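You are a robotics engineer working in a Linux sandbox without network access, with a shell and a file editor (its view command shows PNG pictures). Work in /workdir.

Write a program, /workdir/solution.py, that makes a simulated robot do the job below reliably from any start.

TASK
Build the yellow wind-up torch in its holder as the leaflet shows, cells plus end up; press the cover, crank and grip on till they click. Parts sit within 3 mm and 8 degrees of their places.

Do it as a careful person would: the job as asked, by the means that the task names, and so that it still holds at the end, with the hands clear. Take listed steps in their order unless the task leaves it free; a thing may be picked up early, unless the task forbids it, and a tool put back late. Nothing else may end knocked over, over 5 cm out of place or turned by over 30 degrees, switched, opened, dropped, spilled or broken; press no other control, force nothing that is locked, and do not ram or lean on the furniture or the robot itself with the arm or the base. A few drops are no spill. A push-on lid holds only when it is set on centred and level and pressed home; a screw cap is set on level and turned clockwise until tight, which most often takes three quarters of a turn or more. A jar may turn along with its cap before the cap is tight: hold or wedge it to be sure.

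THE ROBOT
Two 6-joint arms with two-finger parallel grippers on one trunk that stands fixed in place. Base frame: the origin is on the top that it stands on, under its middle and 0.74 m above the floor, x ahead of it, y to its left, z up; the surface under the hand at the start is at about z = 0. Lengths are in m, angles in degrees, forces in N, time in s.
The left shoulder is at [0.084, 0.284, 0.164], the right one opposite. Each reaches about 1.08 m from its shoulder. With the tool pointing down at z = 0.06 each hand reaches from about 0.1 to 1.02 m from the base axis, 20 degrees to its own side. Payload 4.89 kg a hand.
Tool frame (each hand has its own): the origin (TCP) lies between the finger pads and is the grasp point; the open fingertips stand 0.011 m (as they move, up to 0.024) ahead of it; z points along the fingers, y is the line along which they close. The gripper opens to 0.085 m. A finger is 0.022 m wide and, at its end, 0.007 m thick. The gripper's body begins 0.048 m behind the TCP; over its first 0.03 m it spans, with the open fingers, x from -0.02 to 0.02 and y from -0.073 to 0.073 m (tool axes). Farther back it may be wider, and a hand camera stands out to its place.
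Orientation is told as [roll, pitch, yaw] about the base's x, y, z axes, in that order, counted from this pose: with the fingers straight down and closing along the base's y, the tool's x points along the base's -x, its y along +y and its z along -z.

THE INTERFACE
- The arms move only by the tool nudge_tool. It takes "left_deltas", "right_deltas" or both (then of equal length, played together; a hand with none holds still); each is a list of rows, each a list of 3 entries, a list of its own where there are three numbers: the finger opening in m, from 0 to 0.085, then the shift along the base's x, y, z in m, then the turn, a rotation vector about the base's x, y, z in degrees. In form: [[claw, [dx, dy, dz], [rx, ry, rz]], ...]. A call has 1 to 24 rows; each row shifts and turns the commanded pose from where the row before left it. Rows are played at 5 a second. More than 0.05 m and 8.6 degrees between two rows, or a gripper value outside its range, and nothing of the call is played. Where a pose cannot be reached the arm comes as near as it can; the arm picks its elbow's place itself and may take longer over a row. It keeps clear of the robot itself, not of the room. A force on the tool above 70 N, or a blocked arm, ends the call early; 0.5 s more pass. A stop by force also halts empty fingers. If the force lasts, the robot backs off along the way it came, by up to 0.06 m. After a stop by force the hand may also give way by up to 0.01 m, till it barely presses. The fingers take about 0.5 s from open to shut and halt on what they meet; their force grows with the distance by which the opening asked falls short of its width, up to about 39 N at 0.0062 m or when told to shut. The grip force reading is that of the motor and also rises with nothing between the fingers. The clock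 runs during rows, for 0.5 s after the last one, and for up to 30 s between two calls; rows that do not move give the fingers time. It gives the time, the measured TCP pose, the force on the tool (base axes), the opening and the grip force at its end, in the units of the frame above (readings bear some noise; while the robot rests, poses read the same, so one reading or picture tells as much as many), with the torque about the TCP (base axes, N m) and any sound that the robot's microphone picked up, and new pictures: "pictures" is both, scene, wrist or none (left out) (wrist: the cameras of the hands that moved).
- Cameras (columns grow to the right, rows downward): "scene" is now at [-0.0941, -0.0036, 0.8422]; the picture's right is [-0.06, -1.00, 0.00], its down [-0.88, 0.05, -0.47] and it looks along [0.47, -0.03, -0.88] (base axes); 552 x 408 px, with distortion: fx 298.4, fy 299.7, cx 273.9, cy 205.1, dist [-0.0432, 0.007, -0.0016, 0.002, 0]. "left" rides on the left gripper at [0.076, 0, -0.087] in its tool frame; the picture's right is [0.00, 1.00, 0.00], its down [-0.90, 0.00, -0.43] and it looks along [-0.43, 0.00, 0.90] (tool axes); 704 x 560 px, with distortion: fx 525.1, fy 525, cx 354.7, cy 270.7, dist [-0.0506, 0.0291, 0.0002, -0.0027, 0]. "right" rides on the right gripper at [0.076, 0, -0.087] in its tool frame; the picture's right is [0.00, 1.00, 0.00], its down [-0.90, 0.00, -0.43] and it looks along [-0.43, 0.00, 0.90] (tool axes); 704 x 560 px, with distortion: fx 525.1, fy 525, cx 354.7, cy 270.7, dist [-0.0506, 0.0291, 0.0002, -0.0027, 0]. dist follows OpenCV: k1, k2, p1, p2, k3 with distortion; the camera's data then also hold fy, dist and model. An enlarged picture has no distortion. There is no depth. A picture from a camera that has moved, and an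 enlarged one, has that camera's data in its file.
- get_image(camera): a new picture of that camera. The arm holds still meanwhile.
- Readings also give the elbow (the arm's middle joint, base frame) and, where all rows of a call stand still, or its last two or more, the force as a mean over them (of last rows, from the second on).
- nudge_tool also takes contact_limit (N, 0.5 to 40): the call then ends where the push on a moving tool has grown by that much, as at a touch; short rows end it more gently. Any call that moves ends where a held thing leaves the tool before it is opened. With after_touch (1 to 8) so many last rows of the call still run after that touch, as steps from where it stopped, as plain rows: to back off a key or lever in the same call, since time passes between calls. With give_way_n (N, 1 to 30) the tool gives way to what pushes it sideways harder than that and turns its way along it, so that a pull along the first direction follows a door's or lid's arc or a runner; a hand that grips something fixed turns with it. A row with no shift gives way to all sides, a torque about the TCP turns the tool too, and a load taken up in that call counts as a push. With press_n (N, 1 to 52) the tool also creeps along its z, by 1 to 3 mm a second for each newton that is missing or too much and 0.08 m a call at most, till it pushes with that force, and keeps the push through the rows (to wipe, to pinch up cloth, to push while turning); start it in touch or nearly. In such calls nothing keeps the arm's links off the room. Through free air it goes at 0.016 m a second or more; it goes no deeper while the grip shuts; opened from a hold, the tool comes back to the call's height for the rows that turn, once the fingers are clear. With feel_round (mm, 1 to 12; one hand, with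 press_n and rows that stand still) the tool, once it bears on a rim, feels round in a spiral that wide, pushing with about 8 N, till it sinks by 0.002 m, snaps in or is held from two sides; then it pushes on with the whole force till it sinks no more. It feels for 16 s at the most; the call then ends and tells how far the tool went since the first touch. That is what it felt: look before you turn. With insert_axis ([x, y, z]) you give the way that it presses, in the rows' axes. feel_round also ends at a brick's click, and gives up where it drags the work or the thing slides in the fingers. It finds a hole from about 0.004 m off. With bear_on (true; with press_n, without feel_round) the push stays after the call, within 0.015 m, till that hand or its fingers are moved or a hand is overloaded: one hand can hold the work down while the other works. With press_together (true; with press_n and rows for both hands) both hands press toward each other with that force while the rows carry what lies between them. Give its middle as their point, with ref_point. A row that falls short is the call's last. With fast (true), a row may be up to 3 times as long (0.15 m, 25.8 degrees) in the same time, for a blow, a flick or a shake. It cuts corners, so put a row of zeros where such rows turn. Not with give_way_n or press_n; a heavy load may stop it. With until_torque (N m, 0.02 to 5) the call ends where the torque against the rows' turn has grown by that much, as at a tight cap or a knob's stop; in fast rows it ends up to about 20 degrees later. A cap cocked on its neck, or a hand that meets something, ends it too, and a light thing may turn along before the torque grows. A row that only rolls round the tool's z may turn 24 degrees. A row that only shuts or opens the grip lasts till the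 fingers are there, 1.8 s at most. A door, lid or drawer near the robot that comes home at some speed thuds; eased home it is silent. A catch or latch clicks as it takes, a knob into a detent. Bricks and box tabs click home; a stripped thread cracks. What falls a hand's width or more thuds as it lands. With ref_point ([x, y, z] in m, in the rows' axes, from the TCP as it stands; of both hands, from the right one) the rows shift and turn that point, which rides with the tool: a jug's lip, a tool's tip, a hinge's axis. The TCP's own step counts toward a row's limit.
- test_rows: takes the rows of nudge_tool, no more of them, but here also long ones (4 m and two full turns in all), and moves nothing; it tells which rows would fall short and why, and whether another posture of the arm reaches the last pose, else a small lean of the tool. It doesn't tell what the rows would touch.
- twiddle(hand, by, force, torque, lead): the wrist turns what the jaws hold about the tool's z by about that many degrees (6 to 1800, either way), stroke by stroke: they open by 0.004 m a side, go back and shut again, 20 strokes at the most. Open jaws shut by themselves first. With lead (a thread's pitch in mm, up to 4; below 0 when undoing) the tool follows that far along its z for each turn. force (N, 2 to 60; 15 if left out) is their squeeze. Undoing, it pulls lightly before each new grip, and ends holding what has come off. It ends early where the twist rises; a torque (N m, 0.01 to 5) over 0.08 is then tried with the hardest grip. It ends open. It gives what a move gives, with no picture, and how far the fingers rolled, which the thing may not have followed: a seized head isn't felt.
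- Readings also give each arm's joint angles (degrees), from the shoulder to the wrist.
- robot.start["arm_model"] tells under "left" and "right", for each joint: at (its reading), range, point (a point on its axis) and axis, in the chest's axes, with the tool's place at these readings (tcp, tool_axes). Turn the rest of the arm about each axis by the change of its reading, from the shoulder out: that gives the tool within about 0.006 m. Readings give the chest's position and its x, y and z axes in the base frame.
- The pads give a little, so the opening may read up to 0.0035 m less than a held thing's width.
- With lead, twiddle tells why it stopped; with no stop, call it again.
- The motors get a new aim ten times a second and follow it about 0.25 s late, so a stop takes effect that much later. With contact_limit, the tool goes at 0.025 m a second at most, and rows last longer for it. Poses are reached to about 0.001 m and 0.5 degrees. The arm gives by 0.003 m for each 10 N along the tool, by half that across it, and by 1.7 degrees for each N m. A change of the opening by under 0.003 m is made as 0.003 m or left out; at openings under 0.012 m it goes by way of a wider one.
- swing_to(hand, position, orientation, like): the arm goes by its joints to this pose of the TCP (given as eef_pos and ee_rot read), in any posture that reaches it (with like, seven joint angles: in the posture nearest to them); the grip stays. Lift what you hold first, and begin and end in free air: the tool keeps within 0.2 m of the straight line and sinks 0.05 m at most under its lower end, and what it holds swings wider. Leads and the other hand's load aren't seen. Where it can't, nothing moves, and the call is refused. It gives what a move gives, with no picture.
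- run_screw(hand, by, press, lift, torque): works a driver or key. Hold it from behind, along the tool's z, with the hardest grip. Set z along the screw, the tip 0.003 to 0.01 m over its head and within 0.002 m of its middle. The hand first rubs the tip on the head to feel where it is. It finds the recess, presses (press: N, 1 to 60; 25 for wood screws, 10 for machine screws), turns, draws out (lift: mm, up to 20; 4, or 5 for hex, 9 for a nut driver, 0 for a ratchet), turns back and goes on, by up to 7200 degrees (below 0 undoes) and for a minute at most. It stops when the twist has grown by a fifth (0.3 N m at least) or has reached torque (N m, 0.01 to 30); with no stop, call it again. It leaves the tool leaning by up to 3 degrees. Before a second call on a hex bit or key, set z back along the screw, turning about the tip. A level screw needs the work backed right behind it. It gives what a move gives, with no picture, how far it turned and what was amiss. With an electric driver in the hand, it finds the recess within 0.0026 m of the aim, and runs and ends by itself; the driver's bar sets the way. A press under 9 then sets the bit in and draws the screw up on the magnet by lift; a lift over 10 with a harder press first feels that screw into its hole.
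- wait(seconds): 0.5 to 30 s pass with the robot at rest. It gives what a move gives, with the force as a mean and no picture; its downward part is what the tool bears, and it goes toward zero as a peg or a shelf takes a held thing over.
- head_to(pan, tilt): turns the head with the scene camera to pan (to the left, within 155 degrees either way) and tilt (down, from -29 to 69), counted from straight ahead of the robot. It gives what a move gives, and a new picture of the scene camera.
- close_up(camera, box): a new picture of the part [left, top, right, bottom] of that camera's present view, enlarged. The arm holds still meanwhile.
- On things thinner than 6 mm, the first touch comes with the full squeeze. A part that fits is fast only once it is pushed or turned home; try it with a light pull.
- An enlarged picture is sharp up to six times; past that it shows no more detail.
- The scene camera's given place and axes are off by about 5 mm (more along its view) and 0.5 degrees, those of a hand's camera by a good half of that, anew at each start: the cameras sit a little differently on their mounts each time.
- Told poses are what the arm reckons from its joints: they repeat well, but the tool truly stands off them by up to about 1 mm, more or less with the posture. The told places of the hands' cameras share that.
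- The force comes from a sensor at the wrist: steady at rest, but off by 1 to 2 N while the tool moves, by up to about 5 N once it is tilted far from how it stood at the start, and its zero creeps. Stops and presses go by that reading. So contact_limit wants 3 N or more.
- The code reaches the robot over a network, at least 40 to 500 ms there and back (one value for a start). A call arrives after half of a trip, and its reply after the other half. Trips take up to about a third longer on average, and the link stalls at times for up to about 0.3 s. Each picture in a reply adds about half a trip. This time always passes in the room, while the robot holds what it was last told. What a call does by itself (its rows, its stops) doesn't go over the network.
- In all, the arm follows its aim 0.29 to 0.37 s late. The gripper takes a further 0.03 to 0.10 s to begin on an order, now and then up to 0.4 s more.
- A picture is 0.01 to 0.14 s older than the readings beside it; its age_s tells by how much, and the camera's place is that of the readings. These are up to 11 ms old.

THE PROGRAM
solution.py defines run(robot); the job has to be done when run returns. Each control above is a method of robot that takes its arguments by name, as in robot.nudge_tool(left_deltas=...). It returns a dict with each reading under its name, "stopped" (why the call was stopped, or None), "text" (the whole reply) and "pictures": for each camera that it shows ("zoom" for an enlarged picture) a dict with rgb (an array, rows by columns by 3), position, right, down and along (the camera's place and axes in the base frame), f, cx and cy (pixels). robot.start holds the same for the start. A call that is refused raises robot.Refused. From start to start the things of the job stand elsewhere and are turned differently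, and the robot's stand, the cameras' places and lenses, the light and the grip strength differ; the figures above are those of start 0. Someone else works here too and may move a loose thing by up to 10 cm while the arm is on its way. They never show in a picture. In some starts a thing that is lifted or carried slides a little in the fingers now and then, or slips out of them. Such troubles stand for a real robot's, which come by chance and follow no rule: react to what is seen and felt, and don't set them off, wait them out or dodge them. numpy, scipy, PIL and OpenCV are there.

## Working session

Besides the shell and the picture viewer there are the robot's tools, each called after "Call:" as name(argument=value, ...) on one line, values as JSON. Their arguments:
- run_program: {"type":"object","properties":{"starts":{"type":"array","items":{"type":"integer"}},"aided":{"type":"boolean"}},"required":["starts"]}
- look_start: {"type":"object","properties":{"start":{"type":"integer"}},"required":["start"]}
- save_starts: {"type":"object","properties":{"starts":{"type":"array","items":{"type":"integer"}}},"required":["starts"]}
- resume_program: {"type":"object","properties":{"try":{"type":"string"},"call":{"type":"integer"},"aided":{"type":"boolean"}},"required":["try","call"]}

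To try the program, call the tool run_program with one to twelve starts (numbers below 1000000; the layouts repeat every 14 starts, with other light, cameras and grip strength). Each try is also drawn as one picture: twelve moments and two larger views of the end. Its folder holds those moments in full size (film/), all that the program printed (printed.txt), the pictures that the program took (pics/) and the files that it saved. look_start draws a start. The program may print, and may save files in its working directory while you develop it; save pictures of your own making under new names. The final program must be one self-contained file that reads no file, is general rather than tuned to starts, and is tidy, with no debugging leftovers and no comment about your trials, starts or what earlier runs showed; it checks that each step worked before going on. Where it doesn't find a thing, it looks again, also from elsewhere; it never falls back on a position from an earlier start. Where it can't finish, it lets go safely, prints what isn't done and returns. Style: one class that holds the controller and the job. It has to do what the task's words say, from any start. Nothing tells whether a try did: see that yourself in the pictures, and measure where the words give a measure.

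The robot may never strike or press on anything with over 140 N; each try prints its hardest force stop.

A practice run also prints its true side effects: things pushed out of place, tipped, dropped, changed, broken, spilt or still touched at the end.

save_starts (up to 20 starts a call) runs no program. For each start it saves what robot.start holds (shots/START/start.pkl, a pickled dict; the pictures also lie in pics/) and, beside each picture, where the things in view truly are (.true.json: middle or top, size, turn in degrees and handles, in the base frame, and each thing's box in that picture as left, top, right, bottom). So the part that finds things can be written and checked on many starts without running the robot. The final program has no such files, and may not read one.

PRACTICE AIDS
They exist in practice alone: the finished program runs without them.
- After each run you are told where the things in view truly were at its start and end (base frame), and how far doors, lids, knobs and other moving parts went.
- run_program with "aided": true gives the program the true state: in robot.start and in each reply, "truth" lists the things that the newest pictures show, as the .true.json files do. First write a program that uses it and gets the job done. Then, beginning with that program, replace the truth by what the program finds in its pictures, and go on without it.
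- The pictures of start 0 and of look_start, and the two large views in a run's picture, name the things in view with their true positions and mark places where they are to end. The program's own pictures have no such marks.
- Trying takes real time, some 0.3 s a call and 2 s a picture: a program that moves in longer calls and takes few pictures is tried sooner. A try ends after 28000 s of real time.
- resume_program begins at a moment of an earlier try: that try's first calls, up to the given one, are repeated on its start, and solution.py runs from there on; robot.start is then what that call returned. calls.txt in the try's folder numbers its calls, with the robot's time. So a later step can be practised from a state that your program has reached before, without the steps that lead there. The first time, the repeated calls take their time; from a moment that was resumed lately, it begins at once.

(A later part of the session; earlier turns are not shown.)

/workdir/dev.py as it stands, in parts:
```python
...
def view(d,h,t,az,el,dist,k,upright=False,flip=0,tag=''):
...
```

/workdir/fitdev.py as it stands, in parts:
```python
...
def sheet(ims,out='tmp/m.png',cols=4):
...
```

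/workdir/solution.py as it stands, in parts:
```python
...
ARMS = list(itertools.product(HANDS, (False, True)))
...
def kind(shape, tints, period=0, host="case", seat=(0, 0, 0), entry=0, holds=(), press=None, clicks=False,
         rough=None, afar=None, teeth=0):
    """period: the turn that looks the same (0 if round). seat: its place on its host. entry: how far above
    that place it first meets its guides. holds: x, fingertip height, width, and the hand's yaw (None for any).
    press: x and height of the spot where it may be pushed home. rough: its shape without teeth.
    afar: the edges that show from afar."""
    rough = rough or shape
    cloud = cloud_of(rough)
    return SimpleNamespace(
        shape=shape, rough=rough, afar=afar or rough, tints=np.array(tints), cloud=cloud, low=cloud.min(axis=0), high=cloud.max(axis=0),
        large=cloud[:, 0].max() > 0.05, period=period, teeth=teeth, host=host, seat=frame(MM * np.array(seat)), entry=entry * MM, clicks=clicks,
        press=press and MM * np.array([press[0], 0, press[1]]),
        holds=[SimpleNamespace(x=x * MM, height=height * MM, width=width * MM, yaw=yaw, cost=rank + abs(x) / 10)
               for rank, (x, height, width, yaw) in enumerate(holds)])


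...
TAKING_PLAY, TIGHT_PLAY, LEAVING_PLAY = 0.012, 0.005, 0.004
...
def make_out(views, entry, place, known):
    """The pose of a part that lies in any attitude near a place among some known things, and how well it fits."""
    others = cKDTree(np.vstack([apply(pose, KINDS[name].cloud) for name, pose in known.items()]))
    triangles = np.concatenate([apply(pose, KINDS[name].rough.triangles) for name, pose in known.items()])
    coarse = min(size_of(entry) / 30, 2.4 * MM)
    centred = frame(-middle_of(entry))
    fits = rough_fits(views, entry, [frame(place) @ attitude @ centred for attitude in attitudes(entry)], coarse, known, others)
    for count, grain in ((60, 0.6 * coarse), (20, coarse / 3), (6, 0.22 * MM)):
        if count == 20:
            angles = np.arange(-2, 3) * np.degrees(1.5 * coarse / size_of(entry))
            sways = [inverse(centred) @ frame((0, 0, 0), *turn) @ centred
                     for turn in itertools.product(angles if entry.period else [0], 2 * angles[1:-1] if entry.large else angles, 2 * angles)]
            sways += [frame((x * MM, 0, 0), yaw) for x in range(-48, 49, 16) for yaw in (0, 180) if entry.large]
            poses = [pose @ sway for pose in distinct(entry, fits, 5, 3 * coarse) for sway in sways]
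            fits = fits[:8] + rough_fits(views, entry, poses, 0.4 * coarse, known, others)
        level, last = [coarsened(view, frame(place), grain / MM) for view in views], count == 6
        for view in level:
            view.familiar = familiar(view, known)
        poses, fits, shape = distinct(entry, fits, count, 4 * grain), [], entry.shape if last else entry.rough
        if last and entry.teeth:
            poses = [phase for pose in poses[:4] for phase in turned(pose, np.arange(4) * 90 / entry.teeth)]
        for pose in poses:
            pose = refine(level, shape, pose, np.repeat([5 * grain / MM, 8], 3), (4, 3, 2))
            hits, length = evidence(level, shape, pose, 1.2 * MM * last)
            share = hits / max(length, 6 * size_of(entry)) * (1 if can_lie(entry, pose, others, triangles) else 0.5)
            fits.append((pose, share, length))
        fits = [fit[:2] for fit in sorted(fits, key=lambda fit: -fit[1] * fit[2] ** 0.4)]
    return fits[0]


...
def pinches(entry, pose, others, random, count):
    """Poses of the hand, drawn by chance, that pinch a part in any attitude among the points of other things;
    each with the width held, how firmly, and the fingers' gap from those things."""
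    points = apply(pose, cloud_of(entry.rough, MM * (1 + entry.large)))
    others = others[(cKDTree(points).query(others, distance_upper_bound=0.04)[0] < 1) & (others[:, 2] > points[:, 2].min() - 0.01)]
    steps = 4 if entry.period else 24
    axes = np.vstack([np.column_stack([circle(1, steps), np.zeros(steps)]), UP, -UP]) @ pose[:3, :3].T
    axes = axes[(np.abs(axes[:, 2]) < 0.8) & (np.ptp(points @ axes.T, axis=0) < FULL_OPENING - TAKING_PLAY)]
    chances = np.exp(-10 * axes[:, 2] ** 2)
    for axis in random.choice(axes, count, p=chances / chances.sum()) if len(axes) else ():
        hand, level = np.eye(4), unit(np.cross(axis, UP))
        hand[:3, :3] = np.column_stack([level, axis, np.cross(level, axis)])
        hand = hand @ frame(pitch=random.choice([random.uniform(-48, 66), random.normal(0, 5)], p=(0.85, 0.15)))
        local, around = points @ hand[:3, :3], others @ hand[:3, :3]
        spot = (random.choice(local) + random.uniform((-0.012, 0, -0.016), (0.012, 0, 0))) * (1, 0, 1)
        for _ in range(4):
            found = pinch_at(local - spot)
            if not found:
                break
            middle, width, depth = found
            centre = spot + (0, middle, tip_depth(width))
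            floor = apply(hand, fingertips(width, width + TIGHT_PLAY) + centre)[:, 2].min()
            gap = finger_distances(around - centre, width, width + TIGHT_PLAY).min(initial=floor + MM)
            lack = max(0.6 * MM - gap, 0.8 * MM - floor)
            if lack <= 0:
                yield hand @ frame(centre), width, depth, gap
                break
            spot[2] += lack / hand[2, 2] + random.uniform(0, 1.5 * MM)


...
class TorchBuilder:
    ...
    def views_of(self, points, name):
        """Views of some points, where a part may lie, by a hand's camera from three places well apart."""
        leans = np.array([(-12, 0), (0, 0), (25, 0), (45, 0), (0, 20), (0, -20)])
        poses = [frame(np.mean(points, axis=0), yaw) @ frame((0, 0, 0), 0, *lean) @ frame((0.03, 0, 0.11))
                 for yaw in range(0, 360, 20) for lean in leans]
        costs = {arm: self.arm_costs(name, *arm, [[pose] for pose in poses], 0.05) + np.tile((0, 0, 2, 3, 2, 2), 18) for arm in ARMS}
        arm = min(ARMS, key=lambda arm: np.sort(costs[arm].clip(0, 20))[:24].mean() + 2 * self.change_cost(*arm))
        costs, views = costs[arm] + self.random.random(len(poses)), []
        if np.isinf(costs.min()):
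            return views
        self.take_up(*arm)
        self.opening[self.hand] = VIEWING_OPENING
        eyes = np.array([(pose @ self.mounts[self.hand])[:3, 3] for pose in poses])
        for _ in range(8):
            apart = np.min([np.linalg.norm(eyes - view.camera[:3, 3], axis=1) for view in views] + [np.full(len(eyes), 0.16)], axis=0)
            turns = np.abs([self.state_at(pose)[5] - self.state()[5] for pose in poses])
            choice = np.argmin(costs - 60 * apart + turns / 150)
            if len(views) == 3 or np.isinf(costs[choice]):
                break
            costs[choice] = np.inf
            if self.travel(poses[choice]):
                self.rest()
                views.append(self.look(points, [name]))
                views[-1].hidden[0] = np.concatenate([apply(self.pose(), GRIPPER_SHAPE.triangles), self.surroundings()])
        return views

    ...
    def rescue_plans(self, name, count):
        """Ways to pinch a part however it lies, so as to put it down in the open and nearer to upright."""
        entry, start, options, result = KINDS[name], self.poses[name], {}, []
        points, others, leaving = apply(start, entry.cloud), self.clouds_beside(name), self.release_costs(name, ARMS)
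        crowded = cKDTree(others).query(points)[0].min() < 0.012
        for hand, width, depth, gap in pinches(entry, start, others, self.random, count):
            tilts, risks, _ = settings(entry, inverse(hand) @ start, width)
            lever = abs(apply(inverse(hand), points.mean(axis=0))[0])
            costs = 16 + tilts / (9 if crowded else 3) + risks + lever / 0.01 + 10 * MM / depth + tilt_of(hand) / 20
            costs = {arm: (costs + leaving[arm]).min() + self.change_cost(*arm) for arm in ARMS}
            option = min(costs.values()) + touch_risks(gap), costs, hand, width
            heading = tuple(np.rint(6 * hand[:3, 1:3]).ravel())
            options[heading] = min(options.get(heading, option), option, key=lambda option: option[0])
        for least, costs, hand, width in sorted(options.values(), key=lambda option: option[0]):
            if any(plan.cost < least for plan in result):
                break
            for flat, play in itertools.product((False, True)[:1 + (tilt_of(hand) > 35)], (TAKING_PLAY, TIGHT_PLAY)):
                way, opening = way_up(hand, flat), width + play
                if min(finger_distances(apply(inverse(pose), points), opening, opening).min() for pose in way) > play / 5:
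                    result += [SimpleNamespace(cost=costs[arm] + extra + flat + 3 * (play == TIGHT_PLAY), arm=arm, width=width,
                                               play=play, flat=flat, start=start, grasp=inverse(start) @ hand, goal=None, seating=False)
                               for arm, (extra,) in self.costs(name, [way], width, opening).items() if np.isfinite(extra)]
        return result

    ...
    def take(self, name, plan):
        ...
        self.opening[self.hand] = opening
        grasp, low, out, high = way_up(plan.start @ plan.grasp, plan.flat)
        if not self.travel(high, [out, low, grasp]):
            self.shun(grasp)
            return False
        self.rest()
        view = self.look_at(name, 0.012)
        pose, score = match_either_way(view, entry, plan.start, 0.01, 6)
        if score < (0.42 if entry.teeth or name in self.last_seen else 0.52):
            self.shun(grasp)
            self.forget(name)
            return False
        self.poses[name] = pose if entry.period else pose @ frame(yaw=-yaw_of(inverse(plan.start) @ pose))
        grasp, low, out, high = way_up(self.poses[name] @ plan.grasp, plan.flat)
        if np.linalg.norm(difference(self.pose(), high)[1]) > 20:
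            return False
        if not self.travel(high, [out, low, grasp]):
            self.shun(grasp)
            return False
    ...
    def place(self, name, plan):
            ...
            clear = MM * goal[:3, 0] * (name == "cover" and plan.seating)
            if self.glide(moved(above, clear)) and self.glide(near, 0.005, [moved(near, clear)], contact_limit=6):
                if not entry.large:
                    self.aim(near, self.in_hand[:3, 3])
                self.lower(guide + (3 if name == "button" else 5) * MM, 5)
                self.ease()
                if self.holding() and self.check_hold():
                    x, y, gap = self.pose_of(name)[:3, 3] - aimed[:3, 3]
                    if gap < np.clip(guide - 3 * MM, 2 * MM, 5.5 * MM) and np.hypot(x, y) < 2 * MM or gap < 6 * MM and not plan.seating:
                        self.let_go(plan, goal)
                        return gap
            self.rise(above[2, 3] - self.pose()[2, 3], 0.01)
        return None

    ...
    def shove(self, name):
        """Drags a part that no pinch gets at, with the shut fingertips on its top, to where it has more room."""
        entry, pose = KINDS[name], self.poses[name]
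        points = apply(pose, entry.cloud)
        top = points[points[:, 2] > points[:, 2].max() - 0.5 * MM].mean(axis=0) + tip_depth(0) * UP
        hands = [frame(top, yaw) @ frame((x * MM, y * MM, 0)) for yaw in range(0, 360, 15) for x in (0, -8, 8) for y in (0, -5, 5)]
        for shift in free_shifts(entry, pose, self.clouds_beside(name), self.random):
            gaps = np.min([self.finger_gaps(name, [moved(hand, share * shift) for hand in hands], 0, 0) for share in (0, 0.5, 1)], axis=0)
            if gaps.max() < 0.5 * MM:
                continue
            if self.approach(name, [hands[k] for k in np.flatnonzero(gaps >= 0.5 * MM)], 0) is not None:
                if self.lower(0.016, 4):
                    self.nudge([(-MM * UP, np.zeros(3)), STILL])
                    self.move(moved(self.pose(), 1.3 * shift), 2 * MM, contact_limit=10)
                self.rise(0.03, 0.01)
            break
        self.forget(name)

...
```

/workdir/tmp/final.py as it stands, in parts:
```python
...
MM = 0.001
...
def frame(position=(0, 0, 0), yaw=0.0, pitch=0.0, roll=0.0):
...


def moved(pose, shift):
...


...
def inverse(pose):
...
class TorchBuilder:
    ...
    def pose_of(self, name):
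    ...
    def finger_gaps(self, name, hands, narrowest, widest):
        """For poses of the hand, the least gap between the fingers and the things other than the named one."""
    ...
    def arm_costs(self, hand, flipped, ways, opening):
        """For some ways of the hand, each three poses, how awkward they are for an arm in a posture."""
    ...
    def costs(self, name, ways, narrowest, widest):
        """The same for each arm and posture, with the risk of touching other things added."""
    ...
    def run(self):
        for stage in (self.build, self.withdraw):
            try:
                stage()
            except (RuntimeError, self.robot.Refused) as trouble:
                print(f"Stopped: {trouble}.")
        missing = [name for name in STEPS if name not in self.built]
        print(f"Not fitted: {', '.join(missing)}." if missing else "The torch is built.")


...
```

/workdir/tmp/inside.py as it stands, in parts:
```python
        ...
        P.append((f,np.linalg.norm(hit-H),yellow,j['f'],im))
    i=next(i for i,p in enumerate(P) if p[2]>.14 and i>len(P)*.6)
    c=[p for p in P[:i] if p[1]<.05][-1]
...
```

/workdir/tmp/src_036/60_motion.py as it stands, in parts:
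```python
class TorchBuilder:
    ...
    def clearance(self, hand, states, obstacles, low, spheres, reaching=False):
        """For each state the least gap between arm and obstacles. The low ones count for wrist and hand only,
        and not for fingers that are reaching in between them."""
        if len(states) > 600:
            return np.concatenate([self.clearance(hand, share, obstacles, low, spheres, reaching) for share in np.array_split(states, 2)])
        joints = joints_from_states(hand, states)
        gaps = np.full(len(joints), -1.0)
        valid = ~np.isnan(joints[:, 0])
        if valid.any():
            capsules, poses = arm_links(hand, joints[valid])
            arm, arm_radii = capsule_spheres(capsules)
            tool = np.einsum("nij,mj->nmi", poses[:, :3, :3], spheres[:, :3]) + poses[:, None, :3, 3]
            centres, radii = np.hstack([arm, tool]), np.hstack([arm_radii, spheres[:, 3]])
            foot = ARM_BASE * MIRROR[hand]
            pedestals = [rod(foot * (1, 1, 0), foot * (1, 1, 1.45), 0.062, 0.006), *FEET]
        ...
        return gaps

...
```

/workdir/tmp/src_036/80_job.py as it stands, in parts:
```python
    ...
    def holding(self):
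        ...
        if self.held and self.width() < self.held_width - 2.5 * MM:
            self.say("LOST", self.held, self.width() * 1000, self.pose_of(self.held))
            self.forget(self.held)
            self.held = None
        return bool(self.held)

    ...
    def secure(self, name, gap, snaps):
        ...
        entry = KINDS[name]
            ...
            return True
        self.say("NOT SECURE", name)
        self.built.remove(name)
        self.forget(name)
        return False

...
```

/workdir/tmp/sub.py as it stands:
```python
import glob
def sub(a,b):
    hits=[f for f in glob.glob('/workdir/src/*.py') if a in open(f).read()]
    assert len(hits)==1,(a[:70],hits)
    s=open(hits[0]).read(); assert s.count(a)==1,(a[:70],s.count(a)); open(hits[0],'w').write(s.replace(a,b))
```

```bash
cd /workdir && python - <<'E'
import sys; sys.path.insert(0,'tmp')
from sub import sub
s=open('src/60_motion.py').read(); open('src/60_motion.py','w').write(s.rstrip('\n')+'\n')
sub('''        shape=shape, rough=rough, afar=afar or rough, tints=np.array(tints), cloud=cloud, low=cloud.min(axis=0), high=cloud.max(axis=0),
        large=cloud[:, 0].max() > 0.05, period=period, teeth=teeth, host=host, seat=frame(MM * np.array(seat)), entry=entry * MM, clicks=clicks,
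''','''        shape=shape, rough=rough, afar=afar or rough, tints=np.array(tints), period=period, teeth=teeth,
        cloud=cloud, low=cloud.min(axis=0), high=cloud.max(axis=0), large=cloud[:, 0].max() > 0.05,
        host=host, seat=frame(MM * np.array(seat)), entry=entry * MM, clicks=clicks,
''')
sub('''            sways = [inverse(centred) @ frame((0, 0, 0), *turn) @ centred
                     for turn in itertools.product(angles if entry.period else [0], 2 * angles[1:-1] if entry.large else angles, 2 * angles)]
''','''            yaws, pitches = angles if entry.period else [0], 2 * angles[1:-1] if entry.large else angles
            sways = [inverse(centred) @ frame((0, 0, 0), *turn) @ centred
                     for turn in itertools.product(yaws, pitches, 2 * angles)]
''')
sub('''    others = others[(cKDTree(points).query(others, distance_upper_bound=0.04)[0] < 1) & (others[:, 2] > points[:, 2].min() - 0.01)]
''','''    others = others[others[:, 2] > points[:, 2].min() - 0.01]
    others = others[cKDTree(points).query(others, distance_upper_bound=0.04)[0] < 1]
''')
sub('''            return np.concatenate([self.clearance(hand, share, obstacles, low, spheres, reaching) for share in np.array_split(states, 2)])
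''','''            return np.concatenate([self.clearance(hand, share, obstacles, low, spheres, reaching)
                                   for share in np.array_split(states, 2)])
''')
sub('''        costs = {arm: self.arm_costs(name, *arm, [[pose] for pose in poses], 0.05) + np.tile((0, 0, 2, 3, 2, 2), 18) for arm in ARMS}
''','''        costs = {arm: self.arm_costs(name, *arm, [[pose] for pose in poses], 0.05) + np.tile((0, 0, 2, 3, 2, 2), 18)
                 for arm in ARMS}
''')
sub('''            apart = np.min([np.linalg.norm(eyes - view.camera[:3, 3], axis=1) for view in views] + [np.full(len(eyes), 0.16)], axis=0)
''','''            apart = np.min([np.linalg.norm(eyes - view.camera[:3, 3], axis=1) for view in views], axis=0, initial=0.16)
''')
sub('''                    result += [SimpleNamespace(cost=costs[arm] + extra + flat + 3 * (play == TIGHT_PLAY), arm=arm, width=width,
                                               play=play, flat=flat, start=start, grasp=inverse(start) @ hand, goal=None, seating=False)
''','''                    result += [SimpleNamespace(cost=costs[arm] + extra + flat + 3 * (play == TIGHT_PLAY), arm=arm,
                                               width=width, play=play, flat=flat, start=start,
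                                               grasp=inverse(start) @ hand, goal=None, seating=False)
''')
sub('''                    if gap < np.clip(guide - 3 * MM, 2 * MM, 5.5 * MM) and np.hypot(x, y) < 2 * MM or gap < 6 * MM and not plan.seating:
''','''                    entered = gap < np.clip(guide - 3 * MM, 2 * MM, 5.5 * MM) and np.hypot(x, y) < 2 * MM
                    if entered or (gap < 6 * MM and not plan.seating):
''')
sub('''        hands = [frame(top, yaw) @ frame((x * MM, y * MM, 0)) for yaw in range(0, 360, 15) for x in (0, -8, 8) for y in (0, -5, 5)]
''','''        hands = [frame(top, yaw) @ frame((x * MM, y * MM, 0))
                 for yaw in range(0, 360, 15) for x in (0, -8, 8) for y in (0, -5, 5)]
''')
sub('''            gaps = np.min([self.finger_gaps(name, [moved(hand, share * shift) for hand in hands], 0, 0) for share in (0, 0.5, 1)], axis=0)
''','''            gaps = np.min([self.finger_gaps(name, [moved(hand, share * shift) for hand in hands], 0, 0)
                           for share in (0, 0.5, 1)], axis=0)
''')
sub('''            self.say("LOST", self.held, self.width() * 1000, self.pose_of(self.held))
''','''            self.say("LOST", self.held, self.width() * 1000, self.pose_of(self.held))
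            print(f"The {self.held} slipped out of the fingers.")
''')
sub('''        if score < (0.42 if entry.teeth or name in self.last_seen else 0.52):
''','''        if score < (0.42 if entry.teeth or name in self.last_seen else 0.52):
            print(f"The {name} is not where it was seen.")
''')
sub('''        self.say("NOT SECURE", name)
''','''        self.say("NOT SECURE", name)
        print(f"The {name} does not sit right yet.")
''')
sub('''            except (RuntimeError, self.robot.Refused) as trouble:
''','''            except Exception as trouble:
''')
E
python - <<'E'
import numpy as np
print(np.min([],axis=0,initial=.16), np.min([np.array([.1,.3]),np.array([.2,.25])],axis=0,initial=.16))
E
sh build.sh && python final.py && python -c "import solution; print('ok')" && awk 'length>130 {print NR": "$0}' solution.py; diff tmp/solution_036.py solution.py | grep -c '^[<>]'
```

```text
0.16 [0.1  0.16]
ok
39
```

Call:
run_program(starts=[210,211,212,213,214,215,216,217,218,219], aided=false)

```text
start 210: the program ran to its end; ended at 1329 s after 743 calls; force stops 0; side effects: none; picture: runs/037_start210/film.png
truly, at the start (base frame, m): bottom case middle [0.267, 0.268, 0.016], turned -87.0 degrees; short cell middle [0.208, 0.23, 0.009], turned 35.0 degrees; dynamo middle [0.151, 0.136, 0.01], turned -91.0 degrees; white gear middle [0.198, 0.127, 0.006], turned -83.0 degrees; blue gear middle [0.053, 0.172, 0.006], turned -63.0 degrees; switch board middle [0.004, -0.151, 0.018], turned -74.0 degrees; triple reflector middle [0.197, -0.217, 0.013], turned -111.0 degrees; flat lens middle [0.015, -0.189, 0.018], turned -74.0 degrees; top cover middle [0.267, -0.309, 0.014], turned -87.0 degrees; crank grip middle [0.069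, -0.202, 0.008], turned -87.0 degrees; gear carton middle [0.53, 0.44, 0.065], turned -87.0 degrees; leaflet middle [0.427, 0.084, 0.133], turned -88.0 degrees; dynamo carton middle [0.54, -0.41, 0.05], turned -94.0 degrees
truly, at the end (base frame, m): bottom case middle [0.165, -0.013, 0.024], turned -90.0 degrees; push button middle [0.166, -0.052, 0.042], turned -114.0 degrees; triple reflector middle [0.166, -0.066, 0.024], turned -90.0 degrees; top cover middle [0.165, -0.013, 0.033], turned -90.0 degrees; crank arm middle [0.17, -0.025, 0.054], turned -88.0 degrees; crank grip middle [0.17, -0.041, 0.061], turned -117.0 degrees
truly, parts that move: sample box inner wall turns from 90 (shut) to 0 (open) degrees: 0 at the start, 0 to 0 on the way, 0 at the end; sample box wall top turns from 90 (shut) to 0 (open) degrees: -0 at the start, -0 to -0 on the way, -0 at the end
The board slipped out of the fingers.
The torch is built.

start 211: the program ran to its end; ended at 1206 s after 663 calls; force stops 0; side effects: none; picture: runs/037_start211/film.png
truly, at the start (base frame, m): bottom case middle [0.281, 0.231, 0.016], turned -86.0 degrees; dynamo middle [0.07, 0.092, 0.01], turned -114.0 degrees; white gear middle [0.012, 0.142, 0.006], turned -120.0 degrees; blue gear middle [0.108, 0.167, 0.006], turned -85.0 degrees; switch board middle [0.045, -0.101, 0.018], turned -122.0 degrees; triple reflector middle [0.11, -0.221, 0.013], turned -100.0 degrees; flat lens middle [0.023, -0.135, 0.018], turned -122.0 degrees; top cover middle [0.231, -0.256, 0.014], turned -88.0 degrees; gear carton middle [0.53, 0.44, 0.065], turned -87.0 degrees; leaflet middle [0.428, 0.041, 0.133], turned -90.0 degrees; dynamo carton middle [0.54,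 -0.41, 0.05], turned -94.0 degrees; adapter middle [0.253, 0.566, 0.011], turned 4.0 degrees
truly, at the end (base frame, m): bottom case middle [0.165, -0.012, 0.024], turned -90.0 degrees; short cell middle [0.165, -0.036, 0.02], turned 96.0 degrees; switch board middle [0.166, -0.052, 0.025], turned -90.0 degrees; push button middle [0.166, -0.052, 0.042], turned -79.0 degrees; top cover middle [0.165, -0.012, 0.033], turned -90.0 degrees; crank arm middle [0.169, -0.024, 0.054], turned -89.0 degrees; crank grip middle [0.17, -0.04, 0.061], turned -25.0 degrees
truly, parts that move: sample box inner wall turns from 90 (shut) to 0 (open) degrees: 0 at the start, 0 to 0 on the way, 0 at the end; sample box wall top turns from 90 (shut) to 0 (open) degrees: -0 at the start, -0 to -0 on the way, -0 at the end
The torch is built.

start 212: the program ran to its end; ended at 1248 s after 726 calls; force stops 0; side effects: none; picture: runs/037_start212/film.png
truly, at the start (base frame, m): bottom case middle [0.258, 0.267, 0.016], turned -82.0 degrees; short cell middle [0.277, 0.137, 0.009], turned -55.0 degrees; short cell middle [0.193, 0.216, 0.009], turned -40.0 degrees; short cell middle [0.18, 0.164, 0.009], turned -23.0 degrees; dynamo middle [0.109, 0.158, 0.01], turned -98.0 degrees; white gear middle [0.083, 0.228, 0.006], turned -72.0 degrees; blue gear middle [0.024, 0.133, 0.006], turned -103.0 degrees; switch board middle [0.043, -0.153, 0.018], turned -118.0 degrees; triple reflector middle [0.156, -0.23, 0.013], turned -83.0 degrees; flat lens middle [0.024, -0.188, 0.018], turned -118.0 degrees; top cover middle [0.252, -0.281, 0.014], turned -114.0 degrees; crank grip middle [0.096, -0.229, 0.008], turned -99.0 degrees; leaflet middle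 [0.44, -0.059, 0.133], turned -95.0 degrees; gear carton middle [0.53, 0.44, 0.065], turned -87.0 degrees; dynamo carton middle [0.54, -0.41, 0.05], turned -94.0 degrees
truly, at the end (base frame, m): bottom case middle [0.165, -0.013, 0.024], turned -90.0 degrees; push button middle [0.165, -0.053, 0.042], turned -47.0 degrees; triple reflector middle [0.166, -0.067, 0.024], turned -90.0 degrees; top cover middle [0.165, -0.013, 0.033], turned -90.0 degrees; crank arm middle [0.17, -0.025, 0.054], turned -88.0 degrees; crank grip middle [0.17, -0.041, 0.061], turned -109.0 degrees
truly, parts that move: sample box inner wall turns from 90 (shut) to 0 (open) degrees: 0 at the start, 0 to 0 on the way, 0 at the end
The case is not where it was seen.
The torch is built.

start 213: the program ran to its end; ended at 1452 s after 827 calls; force stops 0; side effects: none; picture: runs/037_start213/film.png
truly, at the start (base frame, m): bottom case middle [0.26, 0.19, 0.016], turned -92.0 degrees; dynamo middle [0.122, 0.164, 0.01], turned -79.0 degrees; white gear middle [0.184, 0.193, 0.006], turned -60.0 degrees; blue gear middle [0.024, 0.161, 0.006], turned -100.0 degrees; switch board middle [0.007, -0.143, 0.018], turned -76.0 degrees; triple reflector middle [0.061, -0.088, 0.013], turned -119.0 degrees; flat lens middle [0.017, -0.182, 0.018], turned -76.0 degrees; top cover middle [0.255, -0.257, 0.014], turned -116.0 degrees; crank arm middle [-0.014, -0.247, 0.008], turned -24.0 degrees; gear carton middle [0.53, 0.44, 0.065], turned -87.0 degrees; leaflet middle [0.477, -0.001, 0.133], turned -80.0 degrees; dynamo carton middle [0.54, -0.41, 0.05], turned -94.0 degrees
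truly, at the end (base frame, m): bottom case middle [0.165, -0.013, 0.024], turned -90.0 degrees; push button middle [0.166, -0.053, 0.042], turned 14.0 degrees; triple reflector middle [0.165, -0.067, 0.024], turned -90.0 degrees; top cover middle [0.165, -0.013, 0.033], turned -90.0 degrees; crank arm middle [0.17, -0.025, 0.054], turned -89.0 degrees; crank grip middle [0.17, -0.041, 0.061], turned -159.0 degrees
truly, parts that move: sample box inner wall turns from 90 (shut) to 0 (open) degrees: 0 at the start, 0 to 0 on the way, 0 at the end; sample box wall top turns from 90 (shut) to 0 (open) degrees: -0 at the start, -0 to -0 on the way, -0 at the end; sample box front wall turns from 90 (shut) to 0 (open) degrees: -0 at the start, -0 to -0 on the way, -0 at the end; sample box right front ear turns from 90 (shut) to 0 (open) degrees: -0 at the start, -0 to -0 on the way, -0 at the end
The cell 3 slipped out of the fingers.
The lens is not where it was seen.
The lens is not where it was seen.
The torch is built.

start 214: the program ran to its end; ended at 1063 s after 721 calls; force stops 0; side effects: none; picture: runs/037_start214/film.png
truly, at the start (base frame, m): bottom case middle [0.031, -0.145, 0.016], turned 110.0 degrees; short cell middle [0.173, -0.162, 0.009], turned 53.0 degrees; short cell middle [0.133, -0.164, 0.009], turned 138.0 degrees; short cell middle [0.209, -0.127, 0.009], turned -157.0 degrees; dynamo middle [0.265, -0.029, 0.01], turned 98.0 degrees; white gear middle [0.187, -0.256, 0.006], turned 68.0 degrees; blue gear middle [0.312, -0.001, 0.006], turned 83.0 degrees; red gear middle [0.314, -0.246, 0.013], turned 76.0 degrees; switch board middle [0.306, 0.137, 0.018], turned 104.0 degrees; triple reflector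 middle [0.233, 0.241, 0.013], turned 71.0 degrees; flat lens middle [0.296, 0.176, 0.018], turned 104.0 degrees; top cover middle [0.043, 0.186, 0.014], turned 84.0 degrees; crank arm middle [0.3, 0.234, 0.008], turned 135.0 degrees; crank grip middle [0.114, 0.213, 0.008], turned 108.0 degrees
truly, at the end (base frame, m): bottom case middle [0.135, 0.013, 0.024], turned 90.0 degrees; push button middle [0.135, 0.053, 0.042], turned 67.0 degrees; triple reflector middle [0.135, 0.067, 0.024], turned 90.0 degrees; top cover middle [0.135, 0.013, 0.033], turned 90.0 degrees; crank arm middle [0.131, 0.024, 0.054], turned 90.0 degrees; crank grip middle [0.131, 0.04, 0.061], turned 89.0 degrees
The red gear slipped out of the fingers.
The torch is built.

start 215: the program ran to its end; ended at 1045 s after 602 calls; force stops 0; side effects: none; picture: runs/037_start215/film.png
truly, at the start (base frame, m): bottom case middle [0.26, 0.199, 0.016], turned -99.0 degrees; short cell middle [0.305, 0.064, 0.009], turned -64.0 degrees; short cell middle [0.161, 0.246, 0.009], turned -29.0 degrees; short cell middle [0.152, 0.145, 0.009], turned 40.0 degrees; dynamo middle [0.024, 0.078, 0.01], turned -107.0 degrees; white gear middle [0.072, 0.139, 0.006], turned -65.0 degrees; blue gear middle [0.172, 0.203, 0.006], turned -95.0 degrees; red gear middle [0.015, 0.242, 0.013], turned -58.0 degrees; switch board middle [0.03, -0.084, 0.018], turned -98.0 degrees; triple reflector middle [0.037, -0.191, 0.013], turned -77.0 degrees; flat lens middle [0.025, -0.124, 0.018], turned -98.0 degrees; top cover middle [0.283, -0.169, 0.014], turned -91.0 degrees; crank arm middle [0.17, -0.206, 0.008], turned -22.0 degrees; crank grip middle [0.158, -0.302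, 0.008], turned -82.0 degrees; leaflet middle [0.443, -0.054, 0.133], turned -87.0 degrees; gear carton middle [0.53, 0.44, 0.065], turned -87.0 degrees
truly, at the end (base frame, m): bottom case middle [0.165, -0.013, 0.024], turned -90.0 degrees; push button middle [0.165, -0.052, 0.042], turned 4.0 degrees; triple reflector middle [0.165, -0.067, 0.024], turned -90.0 degrees; top cover middle [0.165, -0.013, 0.033], turned -90.0 degrees; crank arm middle [0.169, -0.024, 0.054], turned -89.0 degrees; crank grip middle [0.17, -0.041, 0.061], turned -73.0 degrees
The torch is built.

start 216: the program ran to its end; ended at 867 s after 608 calls; force stops 0; side effects: none; picture: runs/037_start216/film.png
truly, at the start (base frame, m): bottom case middle [0.273, 0.268, 0.016], turned -99.0 degrees; dynamo middle [0.254, 0.139, 0.01], turned -56.0 degrees; white gear middle [0.023, 0.111, 0.006], turned -52.0 degrees; blue gear middle [0.098, 0.135, 0.006], turned -101.0 degrees; switch board middle [-0.014, -0.147, 0.018], turned -91.0 degrees; triple reflector middle [0.193, -0.217, 0.013], turned -104.0 degrees; flat lens middle [-0.014, -0.187, 0.018], turned -91.0 degrees; top cover middle [0.276, -0.2, 0.014], turned -94.0 degrees; leaflet middle [0.464, -0.052, 0.133], turned -98.0 degrees; gear carton middle [0.53, 0.44, 0.065], turned -87.0 degrees; dynamo carton middle [0.54, -0.41, 0.05], turned -94.0 degrees
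truly, at the end (base frame, m): bottom case middle [0.165, -0.013, 0.024], turned -90.0 degrees; push button middle [0.166, -0.052, 0.042], turned -6.0 degrees; triple reflector middle [0.165, -0.067, 0.024], turned -90.0 degrees; top cover middle [0.165, -0.013, 0.033], turned -90.0 degrees; crank arm middle [0.17, -0.024, 0.054], turned -90.0 degrees; crank grip middle [0.169, -0.041, 0.061], turned -75.0 degrees
truly, parts that move: sample box inner wall turns from 90 (shut) to 0 (open) degrees: 0 at the start, 0 to 0 on the way, 0 at the end; sample box wall top turns from 90 (shut) to 0 (open) degrees: -0 at the start, -0 to -0 on the way, -0 at the end; sample box right front ear turns from 90 (shut) to 0 (open) degrees: -0 at the start, -0 to -0 on the way, -0 at the end; sample box front wall turns from 90 (shut) to 0 (open) degrees: -0 at the start, -0 to -0 on the way, -0 at the end; sample box left front ear turns from 90 (shut) to 0 (open) degrees: -0 at the start, -0 to -0 on the way, -0 at the end
The torch is built.

start 217: the program ran to its end; ended at 1231 s after 360 calls; force stops 0; side effects: none; picture: runs/037_start217/film.png
truly, at the start (base frame, m): bottom case middle [0.028, -0.251, 0.016], turned 78.0 degrees; short cell middle [-0.033, -0.088, 0.009], turned 117.0 degrees; short cell middle [0.212, -0.107, 0.009], turned 125.0 degrees; dynamo middle [0.24, -0.035, 0.01], turned 78.0 degrees; white gear middle [0.169, -0.23, 0.006], turned 120.0 degrees; blue gear middle [0.301, -0.083, 0.006], turned 120.0 degrees; red gear middle [0.258, -0.264, 0.013], turned 109.0 degrees; switch board middle [0.254, 0.055, 0.018], turned 55.0 degrees; triple reflector middle [0.186, 0.199, 0.013], turned 90.0 degrees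; flat lens middle [0.277, 0.088, 0.018], turned 55.0 degrees; top cover middle [0.034, 0.147, 0.014], turned 70.0 degrees; crank arm middle [0.137, 0.25, 0.008], turned 172.0 degrees; crank grip middle [0.219, 0.258, 0.008], turned 107.0 degrees; slotted rest middle [0.266, 0.071, 0.005], turned 55.0 degrees
truly, at the end (base frame, m): bottom case middle [-0.009, -0.196, 0.016], turned 70.0 degrees; short cell middle [-0.033, -0.088, 0.009], turned 117.0 degrees; short cell middle [0.212, -0.107, 0.009], turned 125.0 degrees; short cell middle [0.12, -0.265, 0.009], turned -166.0 degrees; dynamo middle [0.24, -0.035, 0.01], turned 78.0 degrees; white gear middle [0.169, -0.23, 0.006], turned 120.0 degrees; blue gear middle [0.301, -0.083, 0.006], turned 120.0 degrees; red gear middle [0.258, -0.264, 0.013], turned 109.0 degrees; switch board middle [0.254, 0.055, 0.018], turned 55.0 degrees; triple reflector middle [0.186, 0.199, 0.013], turned 90.0 degrees; flat lens middle [0.277, 0.088, 0.018], turned 55.0 degrees; top cover middle [0.034, 0.147, 0.014], turned 70.0 degrees; crank arm middle [0.137, 0.25, 0.008], turned 172.0 degrees; crank grip middle [0.219, 0.258, 0.008], turned 107.0 degrees
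Stopped: the case could not be fitted.
Not fitted: case, cell 1, cell 2, cell 3, dynamo, white gear, blue gear, red gear, board, button, lens, reflector, cover, crank, grip.

start 218: the program ran to its end; ended at 835 s after 575 calls; force stops 0; side effects: none; picture: runs/037_start218/film.png
truly, at the start (base frame, m): bottom case middle [0.293, 0.26, 0.016], turned -123.0 degrees; dynamo middle [0.233, 0.145, 0.01], turned -102.0 degrees; white gear middle [-0.004, 0.203, 0.006], turned -101.0 degrees; blue gear middle [0.116, 0.146, 0.006], turned -59.0 degrees; switch board middle [0.007, -0.094, 0.018], turned -109.0 degrees; triple reflector middle [0.261, -0.089, 0.013], turned -82.0 degrees; flat lens middle [-0.006, -0.132, 0.018], turned -109.0 degrees; top cover middle [0.302, -0.205, 0.014], turned -70.0 degrees; crank arm middle [0.116, -0.308, 0.008], turned 1.0 degrees; gear carton middle [0.53, 0.44, 0.065], turned -87.0 degrees; leaflet middle [0.483, -0.071, 0.133], turned -91.0 degrees
truly, at the end (base frame, m): bottom case middle [0.165, -0.013, 0.024], turned -90.0 degrees; push button middle [0.166, -0.053, 0.042], turned -98.0 degrees; triple reflector middle [0.165, -0.067, 0.024], turned -90.0 degrees; top cover middle [0.165, -0.013, 0.033], turned -90.0 degrees; crank arm middle [0.17, -0.024, 0.054], turned -89.0 degrees; crank grip middle [0.17, -0.041, 0.061], turned -113.0 degrees
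truly, parts that move: sample box inner wall turns from 90 (shut) to 0 (open) degrees: 0 at the start, 0 to 0 on the way, 0 at the end; sample box wall top turns from 90 (shut) to 0 (open) degrees: -0 at the start, -0 to -0 on the way, -0 at the end; sample box right front ear turns from 90 (shut) to 0 (open) degrees: -0 at the start, -0 to -0 on the way, -0 at the end; sample box front wall turns from 90 (shut) to 0 (open) degrees: -0 at the start, -0 to -0 on the way, -0 at the end
The torch is built.

start 219: the program ran to its end; ended at 993 s after 595 calls; force stops 0; side effects: none; picture: runs/037_start219/film.png
truly, at the start (base frame, m): bottom case middle [0.299, 0.208, 0.016], turned -93.0 degrees; short cell middle [0.323, 0.026, 0.009], turned -104.0 degrees; short cell middle [0.167, 0.173, 0.009], turned -51.0 degrees; short cell middle [0.157, 0.259, 0.009], turned 11.0 degrees; dynamo middle [0.241, 0.1, 0.01], turned -50.0 degrees; white gear middle [0.226, 0.221, 0.006], turned -95.0 degrees; blue gear middle [0.049, 0.077, 0.006], turned -69.0 degrees; red gear middle [0.02, 0.245, 0.013], turned -93.0 degrees; switch board middle [0.013, -0.11, 0.018], turned -88.0 degrees; triple reflector middle [0.174, -0.167, 0.013], turned -91.0 degrees; flat lens middle [0.014, -0.15, 0.018], turned -88.0 degrees; top cover middle [0.24, -0.285, 0.014], turned -85.0 degrees; crank arm middle [0.103, -0.192, 0.008], turned 6.0 degrees; crank grip middle [0.049, -0.248, 0.008], turned -99.0 degrees; leaflet middle [0.474, 0.011, 0.133], turned -97.0 degrees; gear carton middle [0.53, 0.44, 0.065], turned -87.0 degrees
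truly, at the end (base frame, m): bottom case middle [0.165, -0.013, 0.024], turned -90.0 degrees; push button middle [0.165, -0.052, 0.042], turned 11.0 degrees; triple reflector middle [0.165, -0.067, 0.024], turned -90.0 degrees; top cover middle [0.165, -0.013, 0.033], turned -90.0 degrees; crank arm middle [0.169, -0.024, 0.054], turned -90.0 degrees; crank grip middle [0.169, -0.041, 0.061], turned -119.0 degrees
truly, parts that move: sample box inner wall turns from 90 (shut) to 0 (open) degrees: 0 at the start, 0 to 0 on the way, 0 at the end
The torch is built.
```

```bash
cd /workdir && cp solution.py tmp/solution_037.py && python tmp/sheet.py 037_start217 0 1000 200 tmp/m217.png && awk 'NR>44 {printf "%s:%s ", $2, substr($4,1,2)}' runs/037_start217/calls.txt | cut -c1-3500; echo; sed -i 's/^    i=next(i for i,p in enumerate(P) if p\[2\]>.14 and i>len(P)\*.6)$/    i=next((i for i,p in enumerate(P) if p[2]>.14 and i>len(P)*.6),None)\n    if i is None: continue\n    i=next((j for j in range(i+1,min(i+12,len(P))) if P[j][2]>.14 and P[j-1][2]<.1 and P[j-1][1]<.05),i)/' tmp/inside.py && python tmp/inside.py 037
```

```text
89.5:cl 90.0:te 95.7:nu 99.2:nu 100.4:wa 100.6:cl 101.6:te 102.9:nu 105.5:nu 107.4:nu 109.5:nu 112.0:nu 113.8:nu 114.1:te 116.4:nu 117.6:wa 117.8:cl 118.2:te 123.1:nu 124.3:wa 124.5:cl 124.9:te 129.6:nu 130.8:wa 131.0:cl 161.3:te 166.2:nu 167.4:wa 167.6:cl 168.0:te 173.7:nu 175.3:nu 176.5:wa 176.7:cl 177.1:te 179.8:nu 181.0:wa 181.2:cl 211.5:te 213.4:nu 214.6:wa 214.8:cl 215.2:te 219.9:nu 221.1:wa 221.3:cl 221.7:te 224.0:nu 225.2:wa 225.4:cl 255.7:te 257.8:nu 259.0:wa 259.2:cl 259.6:te 262.6:nu 263.9:wa 264.1:cl 264.5:te 267.4:nu 268.6:wa 268.8:cl 299.1:te 303.5:nu 304.7:wa 304.9:cl 305.4:te 311.0:nu 314.9:nu 316.1:wa 316.3:cl 316.7:te 318.6:nu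 319.8:wa 320.0:cl 350.3:te 352.2:nu 353.4:wa 353.6:cl 353.9:te 358.6:nu 359.8:wa 360.1:cl 360.4:te 362.7:nu 363.9:wa 364.1:cl 394.6:te 396.7:nu 397.9:wa 398.1:cl 398.5:te 401.6:nu 402.8:wa 403.0:cl 403.4:te 408.3:nu 409.5:wa 409.7:cl 440.0:te 444.5:nu 445.7:wa 445.9:cl 446.3:te 452.0:nu 457.7:nu 459.3:nu 460.5:wa 460.8:cl 461.1:te 463.0:nu 464.2:wa 464.4:cl 494.7:te 496.0:nu 497.2:wa 497.4:cl 497.8:te 502.1:nu 503.3:wa 503.5:cl 503.9:te 507.0:nu 508.2:wa 508.4:cl 538.7:te 541.8:nu 543.1:wa 543.3:cl 543.7:te 548.0:nu 549.2:wa 549.4:cl 549.8:te 552.8:nu 554.0:wa 554.3:cl 584.6:te 587.7:nu 588.9:wa 589.1:cl 589.5:te 593.6:nu 594.8:wa 595.0:cl 595.4:te 601.0:nu 602.1:nu 603.4:wa 603.6:cl 633.9:te 635.2:nu 636.4:wa 636.6:cl 637.0:te 639.8:nu 641.0:wa 641.3:cl 641.6:te 647.3:nu 648.5:wa 648.7:cl 679.0:te 681.1:nu 682.3:wa 682.6:cl 683.0:te 687.8:nu 689.0:wa 689.3:cl 689.6:te 692.3:nu 693.5:wa 693.8:cl 724.0:te 725.3:nu 726.5:wa 726.8:cl 727.2:te 732.8:nu 738.5:nu 741.7:nu 743.0:wa 743.2:cl 743.6:te 746.7:nu 747.9:wa 748.1:cl 778.4:te 779.7:nu 780.9:wa 781.1:cl 781.5:te 787.2:nu 789.3:nu 790.5:wa 790.7:cl 791.1:te 793.8:nu 795.0:wa 795.2:cl 825.5:te 826.8:nu 828.0:wa 828.2:cl 828.6:te 832.8:nu 834.0:wa 834.3:cl 834.6:te 837.7:nu 838.9:wa 839.1:cl 869.3:te 871.0:nu 872.2:wa 872.4:cl 872.8:te 875.7:nu 876.9:wa 877.1:cl 877.5:te 883.1:nu 884.2:nu 885.4:wa 885.6:cl 915.9:te 919.0:nu 920.2:wa 920.4:cl 920.8:te 926.5:nu 929.1:nu 930.4:wa 930.6:cl 930.9:te 933.6:nu 934.8:wa 935.0:cl 964.5:te 965.8:nu 967.0:wa 967.2:cl 967.6:te 971.9:nu 973.1:wa 973.3:cl 973.7:te 976.7:nu 978.0:wa 978.1:cl 1007.3:te 1009.6:nu 1010.8:wa 1011.0:cl 1011.4:te 1014.3:nu 1015.5:wa 1015.7:cl 1016.0:te 1017.9:nu 1019.1:wa 1019.3:cl 1048.0:te 1049.9:nu 1051.1:wa 1051.3:cl 1051.7:te 1054.5:nu 1055.7:wa 1055.9:cl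 1056.3:te 1060.2:nu 1061.4:wa 1061.6:cl 1090.9:te 1092.2:nu 1093.4:wa 1093.6:cl 1093.9:te 1098.2:nu 1099.4:wa 1099.6:cl 1100.0:te 1102.9:nu 1104.1:wa 1104.3:cl 1134.7:te 1136.3:nu 1137.5:wa 1137.8:cl 1138.1:te 1141.0:nu 1142.2:wa 1142.4:cl 1142.8:te 1146.7:nu 1147.9:wa 1148.1:cl 1178.4:te 1180.3:nu 1181.5:wa 1181.7:cl 1182.1:te 1186.8:nu 1188.0:wa 1188.2:cl 1188.5:te 1190.8:nu 1192.0:wa 1192.2:cl 1222.6:te 1225.4:nu 1227.4:sw 1229.4:sw 1231.3:sw 

9
```

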